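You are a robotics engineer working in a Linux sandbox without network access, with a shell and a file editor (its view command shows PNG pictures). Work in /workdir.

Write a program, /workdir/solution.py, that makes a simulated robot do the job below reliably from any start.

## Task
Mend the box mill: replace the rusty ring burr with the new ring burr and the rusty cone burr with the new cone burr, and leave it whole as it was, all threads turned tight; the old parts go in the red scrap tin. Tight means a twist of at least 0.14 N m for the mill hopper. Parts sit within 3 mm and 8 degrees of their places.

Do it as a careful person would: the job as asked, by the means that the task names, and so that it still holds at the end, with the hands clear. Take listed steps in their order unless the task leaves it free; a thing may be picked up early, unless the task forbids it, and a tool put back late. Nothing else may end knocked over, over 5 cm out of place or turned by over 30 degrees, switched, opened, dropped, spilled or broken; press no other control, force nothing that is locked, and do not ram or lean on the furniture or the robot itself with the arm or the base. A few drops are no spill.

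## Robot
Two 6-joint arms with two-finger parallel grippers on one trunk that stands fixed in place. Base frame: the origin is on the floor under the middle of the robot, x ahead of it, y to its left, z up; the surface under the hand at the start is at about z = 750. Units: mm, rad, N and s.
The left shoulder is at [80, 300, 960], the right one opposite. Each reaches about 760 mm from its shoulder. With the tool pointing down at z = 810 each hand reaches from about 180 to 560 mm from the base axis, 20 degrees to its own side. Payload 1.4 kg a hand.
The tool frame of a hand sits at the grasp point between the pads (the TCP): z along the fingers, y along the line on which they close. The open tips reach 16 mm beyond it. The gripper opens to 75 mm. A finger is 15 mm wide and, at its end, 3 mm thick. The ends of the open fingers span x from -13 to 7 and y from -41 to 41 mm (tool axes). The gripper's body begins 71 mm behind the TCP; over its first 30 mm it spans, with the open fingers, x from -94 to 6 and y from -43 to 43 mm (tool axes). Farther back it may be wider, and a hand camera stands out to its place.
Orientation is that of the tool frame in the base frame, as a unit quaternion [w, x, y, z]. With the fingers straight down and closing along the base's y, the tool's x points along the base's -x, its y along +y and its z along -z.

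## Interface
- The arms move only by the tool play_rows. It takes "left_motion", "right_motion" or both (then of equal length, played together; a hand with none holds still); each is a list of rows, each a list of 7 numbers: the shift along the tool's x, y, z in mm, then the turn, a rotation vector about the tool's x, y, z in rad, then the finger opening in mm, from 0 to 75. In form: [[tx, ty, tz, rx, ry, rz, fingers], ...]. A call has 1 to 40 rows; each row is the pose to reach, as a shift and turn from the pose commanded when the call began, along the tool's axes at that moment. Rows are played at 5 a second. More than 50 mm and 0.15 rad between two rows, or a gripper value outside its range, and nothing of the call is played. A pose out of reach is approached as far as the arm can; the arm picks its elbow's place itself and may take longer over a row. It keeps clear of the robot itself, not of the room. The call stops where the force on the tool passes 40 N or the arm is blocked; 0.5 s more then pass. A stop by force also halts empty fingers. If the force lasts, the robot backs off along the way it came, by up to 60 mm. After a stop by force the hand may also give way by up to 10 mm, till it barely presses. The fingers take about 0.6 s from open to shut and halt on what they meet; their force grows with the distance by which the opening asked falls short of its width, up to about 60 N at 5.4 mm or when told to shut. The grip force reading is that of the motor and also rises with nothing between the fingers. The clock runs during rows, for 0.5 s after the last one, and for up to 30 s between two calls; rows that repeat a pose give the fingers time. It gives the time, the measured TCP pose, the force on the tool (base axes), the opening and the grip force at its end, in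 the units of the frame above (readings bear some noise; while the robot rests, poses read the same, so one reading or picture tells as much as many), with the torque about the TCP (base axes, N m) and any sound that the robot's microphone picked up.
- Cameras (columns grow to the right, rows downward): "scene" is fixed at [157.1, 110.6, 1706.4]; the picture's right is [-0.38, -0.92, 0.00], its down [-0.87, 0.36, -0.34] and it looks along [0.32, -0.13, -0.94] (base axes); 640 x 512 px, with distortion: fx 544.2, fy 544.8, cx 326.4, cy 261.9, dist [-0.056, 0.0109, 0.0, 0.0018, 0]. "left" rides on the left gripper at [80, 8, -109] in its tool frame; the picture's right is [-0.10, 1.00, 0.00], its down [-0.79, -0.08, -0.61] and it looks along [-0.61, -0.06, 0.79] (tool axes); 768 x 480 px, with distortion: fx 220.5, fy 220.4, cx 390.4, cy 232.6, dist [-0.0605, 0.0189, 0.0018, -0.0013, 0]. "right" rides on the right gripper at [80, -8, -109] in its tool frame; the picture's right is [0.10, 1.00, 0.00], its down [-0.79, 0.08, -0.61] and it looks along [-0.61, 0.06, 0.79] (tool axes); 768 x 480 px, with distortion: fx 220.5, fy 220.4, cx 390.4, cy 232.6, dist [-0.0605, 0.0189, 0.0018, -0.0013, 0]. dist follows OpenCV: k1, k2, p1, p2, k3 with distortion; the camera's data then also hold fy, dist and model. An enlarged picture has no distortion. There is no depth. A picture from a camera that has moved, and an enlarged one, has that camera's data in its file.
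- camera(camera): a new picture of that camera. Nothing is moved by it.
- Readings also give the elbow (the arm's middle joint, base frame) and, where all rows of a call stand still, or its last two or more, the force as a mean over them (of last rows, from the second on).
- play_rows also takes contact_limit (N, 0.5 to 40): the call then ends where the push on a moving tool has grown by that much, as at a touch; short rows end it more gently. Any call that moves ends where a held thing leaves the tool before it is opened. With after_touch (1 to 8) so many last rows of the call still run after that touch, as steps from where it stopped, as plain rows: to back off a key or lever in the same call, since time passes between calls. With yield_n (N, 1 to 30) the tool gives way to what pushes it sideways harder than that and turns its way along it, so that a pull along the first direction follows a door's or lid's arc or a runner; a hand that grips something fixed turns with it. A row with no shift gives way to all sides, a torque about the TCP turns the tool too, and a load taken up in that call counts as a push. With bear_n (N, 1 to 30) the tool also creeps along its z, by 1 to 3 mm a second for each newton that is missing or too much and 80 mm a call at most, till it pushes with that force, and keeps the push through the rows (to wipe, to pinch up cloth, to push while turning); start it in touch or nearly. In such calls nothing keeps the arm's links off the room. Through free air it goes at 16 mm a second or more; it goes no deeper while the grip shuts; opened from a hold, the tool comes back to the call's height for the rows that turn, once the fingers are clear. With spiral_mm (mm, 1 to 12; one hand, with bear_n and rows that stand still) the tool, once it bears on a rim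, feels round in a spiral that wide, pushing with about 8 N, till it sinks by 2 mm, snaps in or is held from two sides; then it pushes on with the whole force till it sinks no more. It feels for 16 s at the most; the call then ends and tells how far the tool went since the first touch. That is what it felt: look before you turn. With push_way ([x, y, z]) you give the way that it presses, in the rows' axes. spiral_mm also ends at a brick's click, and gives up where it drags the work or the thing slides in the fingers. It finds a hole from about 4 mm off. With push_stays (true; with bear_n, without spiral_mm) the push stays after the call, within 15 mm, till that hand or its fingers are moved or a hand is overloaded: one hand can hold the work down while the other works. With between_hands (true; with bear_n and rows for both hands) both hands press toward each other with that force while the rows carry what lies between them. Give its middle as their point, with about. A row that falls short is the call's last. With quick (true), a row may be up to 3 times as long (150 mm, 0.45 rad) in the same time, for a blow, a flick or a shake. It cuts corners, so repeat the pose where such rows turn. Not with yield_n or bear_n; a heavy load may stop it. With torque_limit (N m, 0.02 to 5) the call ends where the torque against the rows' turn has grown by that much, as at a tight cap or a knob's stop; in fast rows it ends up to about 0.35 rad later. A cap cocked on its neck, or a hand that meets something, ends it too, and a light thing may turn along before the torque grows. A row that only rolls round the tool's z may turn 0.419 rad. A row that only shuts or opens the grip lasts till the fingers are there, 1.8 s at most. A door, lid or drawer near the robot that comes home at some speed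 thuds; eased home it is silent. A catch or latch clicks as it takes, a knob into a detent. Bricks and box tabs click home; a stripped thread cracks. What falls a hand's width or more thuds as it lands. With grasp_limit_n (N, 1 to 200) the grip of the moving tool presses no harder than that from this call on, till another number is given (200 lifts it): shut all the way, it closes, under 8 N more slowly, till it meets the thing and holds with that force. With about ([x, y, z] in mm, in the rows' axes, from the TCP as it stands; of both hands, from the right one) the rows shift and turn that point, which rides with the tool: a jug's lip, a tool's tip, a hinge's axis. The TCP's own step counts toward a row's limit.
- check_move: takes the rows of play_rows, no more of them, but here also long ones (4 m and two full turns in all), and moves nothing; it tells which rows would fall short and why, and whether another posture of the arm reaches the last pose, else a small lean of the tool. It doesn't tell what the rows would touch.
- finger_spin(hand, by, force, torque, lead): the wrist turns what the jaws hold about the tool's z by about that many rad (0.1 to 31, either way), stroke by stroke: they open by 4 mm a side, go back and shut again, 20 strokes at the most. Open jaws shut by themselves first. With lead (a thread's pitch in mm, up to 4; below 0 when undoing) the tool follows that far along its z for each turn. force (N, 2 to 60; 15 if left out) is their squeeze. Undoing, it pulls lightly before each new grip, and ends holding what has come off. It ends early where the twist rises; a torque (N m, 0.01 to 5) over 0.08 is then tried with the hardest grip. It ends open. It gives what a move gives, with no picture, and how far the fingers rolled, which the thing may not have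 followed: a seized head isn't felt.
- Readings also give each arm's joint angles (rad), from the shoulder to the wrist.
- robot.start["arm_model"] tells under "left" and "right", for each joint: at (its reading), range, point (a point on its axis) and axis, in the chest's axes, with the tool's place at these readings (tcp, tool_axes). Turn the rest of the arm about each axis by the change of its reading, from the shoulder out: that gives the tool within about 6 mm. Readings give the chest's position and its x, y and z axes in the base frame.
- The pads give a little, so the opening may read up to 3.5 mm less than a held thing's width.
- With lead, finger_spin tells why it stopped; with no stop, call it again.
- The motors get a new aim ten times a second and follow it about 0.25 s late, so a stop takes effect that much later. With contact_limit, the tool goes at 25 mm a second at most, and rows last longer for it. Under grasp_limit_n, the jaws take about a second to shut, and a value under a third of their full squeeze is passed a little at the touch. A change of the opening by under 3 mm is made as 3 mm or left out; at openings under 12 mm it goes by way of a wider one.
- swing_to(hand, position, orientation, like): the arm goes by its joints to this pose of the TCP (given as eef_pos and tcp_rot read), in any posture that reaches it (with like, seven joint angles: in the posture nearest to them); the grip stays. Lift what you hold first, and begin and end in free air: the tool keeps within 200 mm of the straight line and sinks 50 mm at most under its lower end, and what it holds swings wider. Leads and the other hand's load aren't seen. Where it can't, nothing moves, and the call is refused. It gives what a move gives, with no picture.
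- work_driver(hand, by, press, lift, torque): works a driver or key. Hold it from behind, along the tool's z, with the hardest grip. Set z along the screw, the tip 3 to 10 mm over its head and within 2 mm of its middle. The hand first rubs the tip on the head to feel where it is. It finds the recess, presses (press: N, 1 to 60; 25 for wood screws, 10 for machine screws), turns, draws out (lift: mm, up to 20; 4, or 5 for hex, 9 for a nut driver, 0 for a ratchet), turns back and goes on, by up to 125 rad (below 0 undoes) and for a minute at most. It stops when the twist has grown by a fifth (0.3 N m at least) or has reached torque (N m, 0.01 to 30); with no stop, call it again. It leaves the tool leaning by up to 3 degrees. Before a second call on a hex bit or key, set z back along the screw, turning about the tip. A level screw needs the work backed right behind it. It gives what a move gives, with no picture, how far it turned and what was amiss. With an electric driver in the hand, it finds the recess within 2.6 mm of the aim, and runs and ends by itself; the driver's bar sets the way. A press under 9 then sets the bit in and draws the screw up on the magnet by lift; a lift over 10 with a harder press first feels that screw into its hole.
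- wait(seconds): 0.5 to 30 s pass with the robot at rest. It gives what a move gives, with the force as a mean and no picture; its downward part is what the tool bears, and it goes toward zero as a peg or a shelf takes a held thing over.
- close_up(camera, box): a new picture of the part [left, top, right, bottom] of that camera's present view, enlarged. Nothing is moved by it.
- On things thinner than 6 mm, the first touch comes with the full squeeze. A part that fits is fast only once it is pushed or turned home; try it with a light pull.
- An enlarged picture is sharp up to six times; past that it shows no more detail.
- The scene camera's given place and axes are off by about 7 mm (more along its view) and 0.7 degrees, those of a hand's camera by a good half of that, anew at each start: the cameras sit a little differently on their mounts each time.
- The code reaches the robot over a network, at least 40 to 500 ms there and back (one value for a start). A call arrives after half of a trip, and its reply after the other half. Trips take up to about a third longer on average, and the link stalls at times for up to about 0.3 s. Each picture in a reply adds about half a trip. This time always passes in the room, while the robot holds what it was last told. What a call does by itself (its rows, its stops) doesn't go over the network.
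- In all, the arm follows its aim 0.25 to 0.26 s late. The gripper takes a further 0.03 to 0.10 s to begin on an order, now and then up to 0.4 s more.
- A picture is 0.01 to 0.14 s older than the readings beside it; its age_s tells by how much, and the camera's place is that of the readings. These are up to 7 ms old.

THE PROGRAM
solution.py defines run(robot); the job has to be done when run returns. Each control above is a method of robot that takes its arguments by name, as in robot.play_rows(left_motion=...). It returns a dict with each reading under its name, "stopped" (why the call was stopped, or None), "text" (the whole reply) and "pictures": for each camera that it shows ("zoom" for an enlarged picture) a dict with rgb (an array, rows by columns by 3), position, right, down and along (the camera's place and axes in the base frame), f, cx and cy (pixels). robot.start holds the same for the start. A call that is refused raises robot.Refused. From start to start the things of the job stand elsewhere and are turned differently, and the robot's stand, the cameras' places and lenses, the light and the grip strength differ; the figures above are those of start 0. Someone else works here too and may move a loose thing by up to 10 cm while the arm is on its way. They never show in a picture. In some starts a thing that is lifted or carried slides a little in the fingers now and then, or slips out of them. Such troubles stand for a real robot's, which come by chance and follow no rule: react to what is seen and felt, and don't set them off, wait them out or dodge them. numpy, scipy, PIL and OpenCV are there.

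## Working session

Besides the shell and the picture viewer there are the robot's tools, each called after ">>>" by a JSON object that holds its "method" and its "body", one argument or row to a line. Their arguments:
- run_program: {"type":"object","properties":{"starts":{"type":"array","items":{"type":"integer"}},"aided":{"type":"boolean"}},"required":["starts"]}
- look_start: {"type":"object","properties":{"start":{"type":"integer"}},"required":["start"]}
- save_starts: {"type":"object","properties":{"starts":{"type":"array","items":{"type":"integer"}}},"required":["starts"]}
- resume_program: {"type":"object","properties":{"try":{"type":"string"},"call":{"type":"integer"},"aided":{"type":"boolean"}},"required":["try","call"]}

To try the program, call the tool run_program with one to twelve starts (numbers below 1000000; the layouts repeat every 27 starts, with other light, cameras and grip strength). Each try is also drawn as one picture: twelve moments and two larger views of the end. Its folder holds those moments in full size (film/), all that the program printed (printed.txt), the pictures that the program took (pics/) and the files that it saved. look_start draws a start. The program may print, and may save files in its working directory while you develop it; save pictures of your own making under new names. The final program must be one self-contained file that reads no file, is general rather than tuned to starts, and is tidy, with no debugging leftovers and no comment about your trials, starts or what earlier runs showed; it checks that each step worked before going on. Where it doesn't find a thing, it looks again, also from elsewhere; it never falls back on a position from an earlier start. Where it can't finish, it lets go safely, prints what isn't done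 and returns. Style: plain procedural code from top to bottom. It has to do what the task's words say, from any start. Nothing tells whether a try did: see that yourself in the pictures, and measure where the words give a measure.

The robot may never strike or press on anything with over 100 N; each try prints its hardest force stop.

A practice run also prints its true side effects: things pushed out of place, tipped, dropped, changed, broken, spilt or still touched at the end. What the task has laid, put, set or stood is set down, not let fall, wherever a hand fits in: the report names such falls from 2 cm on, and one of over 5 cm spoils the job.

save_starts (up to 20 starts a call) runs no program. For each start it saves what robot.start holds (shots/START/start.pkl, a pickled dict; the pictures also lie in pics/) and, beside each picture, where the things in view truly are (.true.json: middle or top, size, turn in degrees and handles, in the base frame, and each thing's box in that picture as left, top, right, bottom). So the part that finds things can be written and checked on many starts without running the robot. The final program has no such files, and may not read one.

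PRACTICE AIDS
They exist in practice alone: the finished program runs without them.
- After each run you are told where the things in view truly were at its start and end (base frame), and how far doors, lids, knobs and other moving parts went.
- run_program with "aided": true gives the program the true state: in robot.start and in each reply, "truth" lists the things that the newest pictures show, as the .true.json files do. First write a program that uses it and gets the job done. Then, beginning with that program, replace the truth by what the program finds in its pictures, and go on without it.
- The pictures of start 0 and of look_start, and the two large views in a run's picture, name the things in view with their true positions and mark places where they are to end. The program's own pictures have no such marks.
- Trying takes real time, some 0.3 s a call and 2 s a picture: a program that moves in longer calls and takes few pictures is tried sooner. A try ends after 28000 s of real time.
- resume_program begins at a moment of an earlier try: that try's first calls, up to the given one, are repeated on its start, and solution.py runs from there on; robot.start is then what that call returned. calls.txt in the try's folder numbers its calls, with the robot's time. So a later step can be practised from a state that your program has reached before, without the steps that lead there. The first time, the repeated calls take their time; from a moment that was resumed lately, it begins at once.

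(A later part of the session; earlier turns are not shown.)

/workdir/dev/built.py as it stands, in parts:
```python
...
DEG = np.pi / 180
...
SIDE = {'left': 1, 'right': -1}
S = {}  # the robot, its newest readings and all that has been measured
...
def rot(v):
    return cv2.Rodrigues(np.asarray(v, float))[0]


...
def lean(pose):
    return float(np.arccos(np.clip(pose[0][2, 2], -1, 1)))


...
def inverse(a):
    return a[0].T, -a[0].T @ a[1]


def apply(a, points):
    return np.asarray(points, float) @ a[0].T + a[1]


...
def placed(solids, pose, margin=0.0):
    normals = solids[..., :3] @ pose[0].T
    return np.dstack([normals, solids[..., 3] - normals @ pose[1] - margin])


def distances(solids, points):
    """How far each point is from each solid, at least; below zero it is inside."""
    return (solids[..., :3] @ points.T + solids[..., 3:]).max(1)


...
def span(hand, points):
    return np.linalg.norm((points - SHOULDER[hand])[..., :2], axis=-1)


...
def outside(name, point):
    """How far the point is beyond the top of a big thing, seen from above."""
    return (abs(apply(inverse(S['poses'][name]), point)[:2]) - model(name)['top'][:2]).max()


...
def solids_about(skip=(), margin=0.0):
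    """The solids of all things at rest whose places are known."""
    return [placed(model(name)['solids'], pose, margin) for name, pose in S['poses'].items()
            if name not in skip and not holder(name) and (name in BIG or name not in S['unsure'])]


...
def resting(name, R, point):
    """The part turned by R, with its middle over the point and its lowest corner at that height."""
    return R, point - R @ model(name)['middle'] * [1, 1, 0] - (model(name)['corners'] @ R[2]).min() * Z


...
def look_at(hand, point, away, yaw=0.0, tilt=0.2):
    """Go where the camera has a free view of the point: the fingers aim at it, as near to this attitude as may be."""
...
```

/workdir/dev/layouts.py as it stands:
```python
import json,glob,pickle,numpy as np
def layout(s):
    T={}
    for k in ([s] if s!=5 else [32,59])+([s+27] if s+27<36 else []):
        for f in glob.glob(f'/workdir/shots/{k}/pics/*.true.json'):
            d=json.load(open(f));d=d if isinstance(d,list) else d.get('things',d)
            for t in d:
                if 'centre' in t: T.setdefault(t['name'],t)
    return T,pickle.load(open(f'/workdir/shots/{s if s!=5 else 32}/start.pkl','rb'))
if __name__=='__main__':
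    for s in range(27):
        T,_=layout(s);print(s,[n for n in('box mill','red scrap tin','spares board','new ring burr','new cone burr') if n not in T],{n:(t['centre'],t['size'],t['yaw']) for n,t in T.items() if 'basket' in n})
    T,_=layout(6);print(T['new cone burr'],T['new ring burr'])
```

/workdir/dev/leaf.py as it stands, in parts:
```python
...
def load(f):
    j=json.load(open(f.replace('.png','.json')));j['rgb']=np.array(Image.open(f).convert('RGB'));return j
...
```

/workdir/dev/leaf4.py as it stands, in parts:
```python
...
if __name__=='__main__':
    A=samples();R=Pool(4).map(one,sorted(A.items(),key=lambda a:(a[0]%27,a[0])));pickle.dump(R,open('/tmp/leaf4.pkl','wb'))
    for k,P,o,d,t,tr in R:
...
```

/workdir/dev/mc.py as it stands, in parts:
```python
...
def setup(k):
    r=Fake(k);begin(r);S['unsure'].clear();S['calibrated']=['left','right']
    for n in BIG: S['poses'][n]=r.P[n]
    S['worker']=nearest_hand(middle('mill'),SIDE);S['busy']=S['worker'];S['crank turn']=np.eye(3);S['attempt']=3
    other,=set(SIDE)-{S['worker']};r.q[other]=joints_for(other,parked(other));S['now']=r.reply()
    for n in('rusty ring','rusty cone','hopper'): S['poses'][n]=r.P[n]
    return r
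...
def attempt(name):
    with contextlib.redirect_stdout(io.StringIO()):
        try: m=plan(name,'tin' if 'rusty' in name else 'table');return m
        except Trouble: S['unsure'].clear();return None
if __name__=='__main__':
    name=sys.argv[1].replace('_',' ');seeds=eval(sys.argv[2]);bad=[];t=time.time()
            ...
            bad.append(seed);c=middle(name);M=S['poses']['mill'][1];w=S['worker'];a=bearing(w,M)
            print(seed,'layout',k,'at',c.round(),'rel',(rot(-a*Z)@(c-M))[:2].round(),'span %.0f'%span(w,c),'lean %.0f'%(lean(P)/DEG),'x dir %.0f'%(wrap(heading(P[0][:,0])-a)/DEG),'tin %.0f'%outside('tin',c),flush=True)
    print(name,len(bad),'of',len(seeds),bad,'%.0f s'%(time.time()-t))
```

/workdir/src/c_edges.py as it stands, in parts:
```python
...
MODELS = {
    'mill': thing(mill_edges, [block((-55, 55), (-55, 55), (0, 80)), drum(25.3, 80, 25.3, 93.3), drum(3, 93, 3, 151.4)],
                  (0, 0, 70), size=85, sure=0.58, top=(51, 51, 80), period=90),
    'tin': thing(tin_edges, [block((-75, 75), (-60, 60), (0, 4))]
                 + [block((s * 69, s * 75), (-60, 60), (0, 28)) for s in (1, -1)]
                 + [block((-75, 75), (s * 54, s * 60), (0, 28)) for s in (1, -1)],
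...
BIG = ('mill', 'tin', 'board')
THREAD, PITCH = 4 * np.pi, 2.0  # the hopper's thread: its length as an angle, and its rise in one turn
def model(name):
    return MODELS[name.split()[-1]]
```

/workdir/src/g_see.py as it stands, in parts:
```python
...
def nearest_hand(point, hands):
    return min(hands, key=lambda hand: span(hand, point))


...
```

```bash
cd /workdir/dev; export OMP_NUM_THREADS=1 OPENBLAS_NUM_THREADS=1; (timeout 560 python3 fake.py p 0 4 5 8 10 14 > /tmp/fa.txt 2>&1 &  timeout 560 python3 fake.py p 15 23 24 21 22 3 > /tmp/fb.txt 2>&1; wait); grep -h -E "#####|Trouble|Not done|Error|File|-> tin" /tmp/fa.txt /tmp/fb.txt | cut -c1-220
```

```text
##### 0 calls 296 pics 94 t 519 cpu 22 {'basket': 127} plans 20
   [138] PLAN rusty cone left -> tin 2.27 slant 20 | from [460. 224. 876.] tilt 20 q [ 1.73  0.64  1.56 -0.02] | to [524.  24. 795.] tilt 20 q [0.94 0.78 1.58 0.01] lean 0
   [144] PLAN rusty cone left -> tin 0.69 slant 20 | from [460. 224. 958.] tilt 20 q [ 1.48  0.95  1.56 -0.02] | to [524.  24. 795.] tilt 20 q [0.94 0.78 1.58 0.01] lean 0
   [152] PLAN rusty ring left -> tin 2.64 slant 20 | from [462. 224. 862.] tilt 20 q [ 1.75  0.59  1.56 -0.02] | to [566.  11. 784.] tilt 30 q [ 0.95  0.55  1.57 -0.01] lean 10
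   [158] PLAN rusty ring left -> tin 1.69 slant 20 | from [462. 224. 944.] tilt 20 q [ 1.52  0.9   1.56 -0.02] | to [567.  12. 784.] tilt 30 q [ 0.94  0.57  1.47 -0.17] lean 10
##### 4 calls 286 pics 90 t 506 cpu 23 {'basket': 81} plans 20
   [128] PLAN rusty cone right -> tin 2.2 slant 10 | from [414. -61. 876.] tilt 10 q [ 1.35  0.96  1.57 -0.  ] | to [ 311. -264.  795.] tilt 10 q [ 2.38  0.37  1.57 -0.03] lean 0
   [134] PLAN rusty cone right -> tin 0.68 slant 10 | from [414. -61. 958.] tilt 10 q [ 1.04  1.28  1.57 -0.  ] | to [ 311. -264.  795.] tilt 10 q [ 2.38  0.37  1.57 -0.03] lean 0
   [142] PLAN rusty ring right -> tin 2.65 slant 10 | from [414. -61. 862.] tilt 10 q [1.38 0.92 1.6  0.17] | to [ 272. -274.  785.] tilt 0 q [ 2.39  0.48  1.57 -0.04] lean 10
   [148] PLAN rusty ring right -> tin 1.65 slant 10 | from [414. -61. 944.] tilt 10 q [1.1  1.23 1.6  0.17] | to [ 272. -274.  785.] tilt 0 q [ 2.39  0.48  1.57 -0.04] lean 10
##### 5 calls 297 pics 94 t 521 cpu 20 {} plans 20
   [139] PLAN rusty cone left -> tin 2.17 slant 15 | from [481. 301. 876.] tilt 15 q [ 1.52  0.81  1.57 -0.02] | to [543. 107. 795.] tilt 15 q [0.91 0.89 1.62 0.2 ] lean 0
   [145] PLAN rusty cone left -> tin 0.67 slant 15 | from [481. 301. 958.] tilt 15 q [ 1.25  1.11  1.57 -0.02] | to [543. 107. 795.] tilt 15 q [0.91 0.89 1.62 0.2 ] lean 0
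   [153] PLAN rusty ring left -> tin 2.43 slant 30 | from [480. 301. 861.] tilt 30 q [ 1.92  0.33  1.56 -0.02] | to [582.  86. 780.] tilt 30 q [1.12 0.48 1.69 0.2 ] lean 0
   [159] PLAN rusty ring left -> tin 1.36 slant 30 | from [480. 301. 943.] tilt 30 q [ 1.71  0.64  1.56 -0.02] | to [582.  86. 780.] tilt 30 q [1.12 0.48 1.69 0.2 ] lean 0
##### 8 calls 270 pics 88 t 475 cpu 19 {} plans 18
   [111] PLAN rusty cone right -> tin 2.2 slant 20 | from [475. -56. 876.] tilt 20 q [ 1.27  0.81  1.56 -0.03] | to [ 537. -259.  795.] tilt 20 q [ 1.45  0.54  1.54 -0.09] lean 0
   [117] PLAN rusty cone right -> tin 0.59 slant 20 | from [475. -56. 958.] tilt 20 q [ 0.96  1.13  1.56 -0.03] | to [ 537. -259.  795.] tilt 20 q [ 1.45  0.54  1.54 -0.09] lean 0
   [125] PLAN rusty ring right -> tin 2.99 slant 20 | from [476. -55. 862.] tilt 20 q [ 1.3   0.77  1.56 -0.03] | to [ 495. -263.  781.] tilt 20 q [1.72 0.38 1.6  0.08] lean 0
   [131] PLAN rusty ring right -> tin 1.98 slant 20 | from [476. -55. 944.] tilt 20 q [ 1.01  1.08  1.56 -0.03] | to [ 495. -263.  781.] tilt 20 q [1.72 0.38 1.6  0.08] lean 0
##### 10 calls 297 pics 94 t 521 cpu 22 {'basket': 100} plans 20
   [139] PLAN rusty cone left -> tin 2.81 slant 20 | from [482. 252. 876.] tilt 20 q [ 1.63  0.67  1.56 -0.03] | to [585.  26. 795.] tilt 31 q [0.88 0.6  1.68 0.3 ] lean 11
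   [145] PLAN rusty cone left -> tin 1.22 slant 20 | from [482. 252. 958.] tilt 20 q [ 1.38  0.98  1.56 -0.03] | to [585.  26. 795.] tilt 31 q [0.88 0.6  1.68 0.3 ] lean 11
   [153] PLAN rusty ring left -> tin 2.93 slant 35 | from [481. 252. 861.] tilt 35 q [ 2.01  0.19  1.55 -0.02] | to [623. -10. 782.] tilt 45 q [ 0.92  0.26  1.41 -0.16] lean 10
   [159] PLAN rusty ring left -> tin 1.81 slant 35 | from [481. 252. 943.] tilt 35 q [ 1.81  0.51  1.55 -0.02] | to [623. -10. 782.] tilt 45 q [ 0.92  0.26  1.41 -0.16] lean 10
##### 14 calls 328 pics 100 t 580 cpu 32 {'basket': 89} plans 22
   [163] PLAN rusty cone left -> tin 2.38 slant 20 | from [507. 205. 876.] tilt 20 q [ 1.44  0.74  1.56 -0.03] | to [531.  22. 795.] tilt 20 q [0.86 0.82 1.57 0.01] lean 0
   [169] PLAN rusty cone left -> tin 0.78 slant 20 | from [507. 205. 958.] tilt 20 q [ 1.16  1.05  1.56 -0.03] | to [531.  22. 795.] tilt 20 q [0.86 0.82 1.57 0.01] lean 0
   [177] PLAN rusty ring left -> tin 2.48 slant 30 | from [507. 205. 861.] tilt 30 q [ 1.74  0.39  1.55 -0.03] | to [565.  -5. 780.] tilt 30 q [0.87 0.59 1.58 0.02] lean 0
   [183] PLAN rusty ring left -> tin 1.41 slant 30 | from [507. 205. 943.] tilt 30 q [ 1.52  0.69  1.55 -0.03] | to [565.  -5. 780.] tilt 30 q [0.87 0.59 1.58 0.02] lean 0
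##### 15 calls 312 pics 98 t 552 cpu 24 {} plans 22
   [154] PLAN rusty cone left -> tin 2.62 slant 20 | from [439. 194. 876.] tilt 20 q [1.8  0.62 1.59 0.06] | to [596.  97. 795.] tilt 30 q [0.91 0.68 1.85 0.52] lean 10
   [160] PLAN rusty cone left -> tin 1.04 slant 20 | from [439. 194. 958.] tilt 20 q [1.55 0.93 1.59 0.06] | to [596.  97. 795.] tilt 30 q [0.91 0.68 1.85 0.52] lean 10
   [168] PLAN rusty ring left -> tin 3.7 slant 15 | from [441. 194. 862.] tilt 15 q [1.7  0.71 1.59 0.06] | to [579.  58. 784.] tilt 24 q [0.79 0.82 1.8  0.94] lean 11
   [174] PLAN rusty ring left -> tin 2.75 slant 15 | from [441. 194. 944.] tilt 15 q [1.46 1.01 1.59 0.06] | to [579.  58. 784.] tilt 24 q [0.79 0.82 1.8  0.94] lean 11
##### 23 calls 311 pics 98 t 548 cpu 26 {'basket': 78} plans 22
   [153] PLAN rusty cone left -> tin 2.57 slant 15 | from [456. 259. 876.] tilt 15 q [1.65 0.76 1.57 0.01] | to [569.  62. 796.] tilt 25 q [0.91 0.72 1.69 0.25] lean 10
   [159] PLAN rusty cone left -> tin 1.08 slant 15 | from [456. 259. 958.] tilt 15 q [1.4  1.07 1.57 0.01] | to [569.  62. 796.] tilt 25 q [0.91 0.72 1.69 0.25] lean 10
   [167] PLAN rusty ring left -> tin 2.77 slant 35 | from [454. 259. 861.] tilt 35 q [2.14 0.16 1.58 0.01] | to [627.  63. 780.] tilt 35 q [0.83 0.51 1.6  0.04] lean 0
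   [173] PLAN rusty ring left -> tin 1.64 slant 35 | from [454. 259. 943.] tilt 35 q [1.93 0.49 1.58 0.01] | to [627.  63. 780.] tilt 35 q [0.83 0.51 1.6  0.04] lean 0
##### 24 calls 312 pics 96 t 553 cpu 23 {'basket': 99} plans 20
   [147] PLAN rusty cone left -> tin 2.68 slant 20 | from [513. 244. 876.] tilt 20 q [1.44 0.75 1.63 0.15] | to [588.  38. 795.] tilt 30 q [0.85 0.63 1.63 0.1 ] lean 10
   [153] PLAN rusty cone left -> tin 1.09 slant 20 | from [513. 244. 958.] tilt 20 q [1.16 1.06 1.63 0.15] | to [588.  38. 795.] tilt 30 q [0.85 0.63 1.63 0.1 ] lean 10
   [161] PLAN rusty ring left -> tin 2.9 slant 30 | from [513. 244. 861.] tilt 30 q [1.73 0.4  1.66 0.15] | to [624.   9. 783.] tilt 40 q [0.8  0.42 1.66 0.11] lean 10
   [167] PLAN rusty ring left -> tin 1.96 slant 30 | from [513. 244. 943.] tilt 30 q [1.52 0.7  1.66 0.15] | to [630.  33. 783.] tilt 40 q [0.87 0.38 1.64 0.08] lean 10
##### 21 calls 297 pics 94 t 527 cpu 23 {'basket': 156} plans 20
   [139] PLAN rusty cone left -> tin 2.35 slant 20 | from [458. 178. 876.] tilt 20 q [1.68 0.66 1.6  0.09] | to [501.  -4. 795.] tilt 20 q [0.97 0.77 1.66 0.25] lean 0
   [145] PLAN rusty cone left -> tin 0.77 slant 20 | from [458. 178. 958.] tilt 20 q [1.43 0.97 1.6  0.09] | to [501.  -4. 795.] tilt 20 q [0.97 0.77 1.66 0.25] lean 0
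   [153] PLAN rusty ring left -> tin 2.5 slant 30 | from [458. 178. 861.] tilt 30 q [1.94 0.33 1.62 0.09] | to [555. -16. 780.] tilt 30 q [0.88 0.6  1.69 0.21] lean 0
   [159] PLAN rusty ring left -> tin 1.44 slant 30 | from [458. 178. 943.] tilt 30 q [1.73 0.64 1.62 0.09] | to [555. -17. 780.] tilt 30 q [0.82 0.66 1.78 0.37] lean 0
##### 22 calls 311 pics 98 t 554 cpu 30 {'basket': 41} plans 22
   [153] PLAN rusty cone left -> tin 2.04 slant 15 | from [491. 255. 876.] tilt 15 q [1.45 0.83 1.58 0.03] | to [399.  10. 795.] tilt 15 q [1.52 0.6  1.57 0.01] lean 0
   [159] PLAN rusty cone left -> tin 0.53 slant 15 | from [491. 255. 958.] tilt 15 q [1.17 1.15 1.58 0.03] | to [399.  10. 795.] tilt 15 q [1.52 0.6  1.57 0.01] lean 0
   [167] PLAN rusty ring left -> tin 3.32 slant 15 | from [492. 255. 862.] tilt 15 q [1.47 0.79 1.58 0.03] | to [367.  -7. 785.] tilt 5 q [1.37 0.84 1.63 0.74] lean 10
   [173] PLAN rusty ring left -> tin 2.35 slant 15 | from [492. 255. 944.] tilt 15 q [1.22 1.09 1.58 0.03] | to [367.  -7. 785.] tilt 5 q [1.37 0.84 1.63 0.74] lean 10
##### 3 calls 306 pics 98 t 535 cpu 25 {'basket': 127} plans 20
   [143] PLAN rusty cone left -> tin 2.24 slant 20 | from [544. 175. 876.] tilt 20 q [ 1.13  0.87  1.57 -0.01] | to [430. -52. 795.] tilt 20 q [1.21 0.65 1.59 0.06] lean 0
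   [149] PLAN rusty cone left -> tin 0.58 slant 20 | from [544. 175. 958.] tilt 20 q [ 0.75  1.22  1.57 -0.01] | to [430. -52. 795.] tilt 20 q [1.21 0.65 1.59 0.06] lean 0
   [157] PLAN rusty ring left -> tin 2.93 slant 20 | from [546. 175. 862.] tilt 20 q [ 1.15  0.83  1.57 -0.01] | to [443. -88. 781.] tilt 20 q [ 0.9   0.77  1.54 -0.08] lean 0
   [163] PLAN rusty ring left -> tin 1.89 slant 20 | from [546. 175. 944.] tilt 20 q [ 0.82  1.16  1.57 -0.01] | to [443. -88. 781.] tilt 20 q [ 0.9   0.77  1.54 -0.08] lean 0
```

```bash
cd /workdir/dev; export OMP_NUM_THREADS=1 OPENBLAS_NUM_THREADS=1; cat > leaf5.py <<'E'
from mc import *
L={}
for k,P,*_ in pickle.load(open('/tmp/leaf4.pkl','rb')): L.setdefault(k%27,P)
def can(k,place,leaf,att):
    setup(k);S['attempt']=att
    if leaf: S['poses']['leaflet']=L[k]
    hand=nearest_hand(place,S['calibrated'])
    if not 150<span(hand,place)<700: return '.'
    with contextlib.redirect_stdout(io.StringIO()):
        try:
            for yaw in(-.8,.8,0): look_at(hand,place,150,yaw,.25)
            return 'o'
        except Trouble as t: return 'V' if 'view' in str(t) else 'W'
if __name__=='__main__':
  for k in map(int,sys.argv[1:]):
    print('layout',k)
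    for d in(-80,-20,40,100):
        print('%4d'%d,*[''.join(can(k,apply(L[k],[d,y,20]),leaf,1) for y in range(-240,241,120)) for leaf in(0,1)],flush=True)
E
(timeout 500 python3 leaf5.py 4 0 22 > /tmp/fa.txt 2>&1 &  timeout 500 python3 leaf5.py 8 9 25 > /tmp/fb.txt 2>&1; wait); cat /tmp/fa.txt /tmp/fb.txt
```

```text
layout 4
 -80 ooooo ooooo
 -20 ooooo ooooo
  40 ooooo ooooo
 100 ooooV ooooV
layout 0
 -80 ooooo ooooo
 -20 ooooo ooooo
  40 ....o ....o
 100 ..... .....
layout 22
 -80 ooooo ooooo
 -20 ooooo ooooo
  40 ooooo ooooo
 100 o...o o...o
layout 8
 -80 ooooo ooooo
 -20 ooooo ooooo
  40 oooo. oooo.
 100 oooo. oooo.
layout 9
 -80 ooooo ooooo
 -20 ooooo ooooo
  40 oo.oo oo.oo
 100 ..... .....
layout 25
 -80 ooooo ooooo
 -20 ooooo ooooo
  40 ooooo ooooo
 100 o...o o...o
```

```bash
cd /workdir/dev; export OMP_NUM_THREADS=1 OPENBLAS_NUM_THREADS=1; cat > leaf6.py <<'E'
from mc import *
L={}
for k,P,*_ in pickle.load(open('/tmp/leaf4.pkl','rb')): L.setdefault(k%27,[]).append(P)
name=sys.argv[1].replace('_',' ');t=time.time();n=0
for seed in range(100000):
    rng=np.random.default_rng(seed);k=int(rng.integers(27));leaf=L[k][int(rng.integers(len(L[k])))]
    if time.time()-t>float(sys.argv[2]): break
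    setup(k)
    if name!='crank': S['poses'].pop('hopper');S['thread']=THREAD
    p=apply(leaf,[rng.uniform(-110,-15),rng.uniform(-200,200),0]);u=rng.random()
    if span(nearest_hand(p,SIDE),p)>620: continue
    if name=='crank': R=rot((rng.choice([93,-93]) if u<.7 else 0 if u<.85 else 180)*DEG*X)@rot((8*DEG if u>=.85 else 0)*Y)
    else: R=rot(model(name)['tilts'][1 if u<.7 else 0]*DEG*Y)
    P=resting(name,rot(rng.uniform(0,7)*Z)@R,p)
    if distances(np.vstack(solids_about([name])+[placed(MODELS['leaflet']['solids'],leaf,-10)]),apply(P,model(name)['corners'])+Z).min()<=0 or any(outside(b,p)<=0 for b in BIG): continue
    S['poses'][name]=P;a=attempt(name)
    if not a: print('none',end=' ');continue
    S['poses']['leaflet']=leaf;b=attempt(name);n+=1
    print('\n',name,'layout',k,'before the leaflet %.0f'%-apply(inverse(leaf),p)[0],'span %.0f'%span(a[0],p),'lean %.0f'%(lean(P)/DEG),a[2],b and b[2],end=' ',flush=True)
E
(for n in new_cone crank; do timeout 280 python3 leaf6.py $n 150; done > /tmp/fa.txt 2>&1 &  for n in new_ring hopper; do timeout 280 python3 leaf6.py $n 150; done > /tmp/fb.txt 2>&1; wait); cat /tmp/fa.txt /tmp/fb.txt | awk '{k=$1" "$2; if($1=="crank"||$1=="hopper")k=$1; n[k]++; if($0~/None/){b[k]++; print}} END{for(k in n)print k,n[k],b[k]}'
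```

```text
new cone 48 
new ring 39 
hopper 51 
  2 
crank 36 
dbg('PLAN',name,hand,'->',goal,cost,'slant %.0f'%(np.arccos(-grip[0][2,2])/DEG),'| 1 
```

```bash
cd /workdir/dev; head -c 2500 /tmp/fa.txt; echo; echo ....; grep -n -A14 Traceback /tmp/fa.txt /tmp/fb.txt | cut -c1-200; grep -c "" /tmp/fa.txt /tmp/fb.txt
```

```text
 new cone layout 22 before the leaflet 84 span 515 lean 96 side side 
 new cone layout 22 before the leaflet 82 span 647 lean 96 table table 
 new cone layout 21 before the leaflet 88 span 590 lean 96 side side 
 new cone layout 12 before the leaflet 77 span 591 lean 96 side side 
 new cone layout 11 before the leaflet 83 span 579 lean 0 table table 
 new cone layout 20 before the leaflet 90 span 561 lean 96 table table 
 new cone layout 4 before the leaflet 76 span 402 lean 0 table table 
 new cone layout 25 before the leaflet 32 span 604 lean 96 table table 
 new cone layout 14 before the leaflet 69 span 615 lean 96 table table 
 new cone layout 20 before the leaflet 95 span 587 lean 96 table table 
 new cone layout 20 before the leaflet 91 span 593 lean 96 table table 
 new cone layout 13 before the leaflet 110 span 568 lean 96 side side 
 new cone layout 0 before the leaflet 80 span 594 lean 96 side side 
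 new cone layout 25 before the leaflet 62 span 587 lean 96 side side 
 new cone layout 4 before the leaflet 47 span 360 lean 0 table table 
 new cone layout 6 before the leaflet 86 span 568 lean 96 side side 
 new cone layout 26 before the leaflet 59 span 565 lean 96 table table 
 new cone layout 13 before the leaflet 106 span 547 lean 0 table table 
 new cone layout 13 before the leaflet 103 span 594 lean 96 side side 
 new cone layout 8 before the leaflet 61 span 406 lean 96 table table 
 new cone layout 26 before the leaflet 27 span 604 lean 96 table table 
 new cone layout 9 before the leaflet 108 span 515 lean 0 table table none 
 new cone layout 4 before the leaflet 107 span 296 lean 0 table table 
 new cone layout 11 before the leaflet 37 span 618 lean 0 table table 
 new cone layout 13 before the leaflet 60 span 611 lean 96 side side 
 new cone layout 4 before the leaflet 61 span 362 lean 96 table side 
 new cone layout 25 before the leaflet 44 span 565 lean 96 table table 
 new cone layout 25 before the leaflet 60 span 591 lean 96 table table 
 new cone layout 25 before the leaflet 109 span 514 lean 96 table table 
 new cone layout 22 before the leaflet 81 span 539 lean 0 table table none 
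 new cone layout 2 before the leaflet 103 span 603 lean 96 side side 
 new cone layout 24 before the leaflet 108 span 586 lean 96 table table none 
 new cone layout 20 before the leaflet 106 span 583 lean 96 table table 
 new cone layout 25 before the leaflet 93 span 607 lean 96 table table 
 new cone layout 12 before the leaflet 103 span 590 lean 96 side 
....
/tmp/fa.txt:87
/tmp/fb.txt:91
```

```bash
cd /workdir; python3 dev/build.py go; awk 'length>120' solution.py; python3 -c "import ast;ast.parse(open('solution.py').read())"; diff dev/solution_042.py solution.py; cp solution.py dev/solution_044.py; md5sum solution.py
```

```text
unused local leaflet_edges eye
1843 lines; longest 120 ; >130: 0
415a416,420
> def leaflet_edges(eye):
>     corners = (0, -210, 0), (0, 210, 0), (134, 210, 265), (134, -210, 265)
>     return np.vstack([segment(a, b, 30) for a, b in zip(corners, np.roll(corners, -1, axis=0))])
> 
> 
450a456,457
>     'leaflet': thing(leaflet_edges, [np.vstack([block((-10, 200), (-220, 220), [0]),
>                                                 block((128, 150), (-220, 220), [275])])], (67, 0, 132), sure=0.65),
1054a1062,1090
> def spot_leaflet(reply):
>     """Look for the pale leaflet in a picture of the scene; it stands facing the robot, clear of the big things."""
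>     pic = dict(as_picture(reply['pictures']['scene']), blockers=placed(BODY, IDENTITY))
>     rgb = pic['rgb'].astype(np.float32) + 1
>     grey, bright = rgb.min(2) / rgb.max(2), rgb.mean(2) / np.median(rgb)
>     pale = ((grey - 0.65) / 0.15).clip(0, 1) * ((bright - 0.6) / 0.4).clip(0, 1)
>     before = np.linspace((-15, -200, 0), (-15, 200, 0), 21)
>     face = np.vstack([np.linspace((134 * t, -200, 265 * t), (134 * t, 200, 265 * t), 13)
>                       for t in np.linspace(0.03, 0.97, 9)])
> 
>     def tint(pose, points):
>         return sample(pale, project(pic, apply(pose, points))[None]).mean()
> 
>     guesses = [(rot((side + turn) * DEG * Z), out * level(side * DEG) + TABLE * Z)
>                for out in range(550, 950, 80) for side in range(-72, 75, 6) for turn in range(-30, 35, 3)]
>     guesses = [guess for guess in guesses if tint(guess, face) > 0.3]
>     if not guesses:
>         return
>     shape, others = MODELS['leaflet'], np.array([middle(name) for name in BIG])
>     results = [(shape['sure'], None)]
>     for _, guess in seek([pic], leaflet_edges, guesses, 45, 7)[:30]:
>         score, pose = fit([pic], leaflet_edges, guess, ((25, 25, 8), (1, 1, 3)), (14, 14, 10, 7, 5, 4, 3, 3))
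>         score = score * min(1, in_view(pic, leaflet_edges, pose) / 0.7) + tint(pose, face) - tint(pose, before)
>         if distances(placed(shape['solids'], levelled(pose)), others).min() > 50:
>             results.append((score, levelled(pose)))
>     if best(results)[1]:
>         note('leaflet', best(results)[1])
> 
> 
1686c1722,1724
<     """Calibrate the hand that works on the mill and the one that fetches the spares."""
---
>     """Find the leaflet, to keep clear of it; calibrate the hand that works on the mill and the one for the spares."""
>     if 'leaflet' not in S['poses']:
>         spot_leaflet(S['robot'].start)
1692a1731,1732
>     if 'leaflet' not in S['poses']:
>         spot_leaflet(act('camera', camera='scene'))
e4ca15191dfb6e9f115c5eac9400717a  solution.py
```

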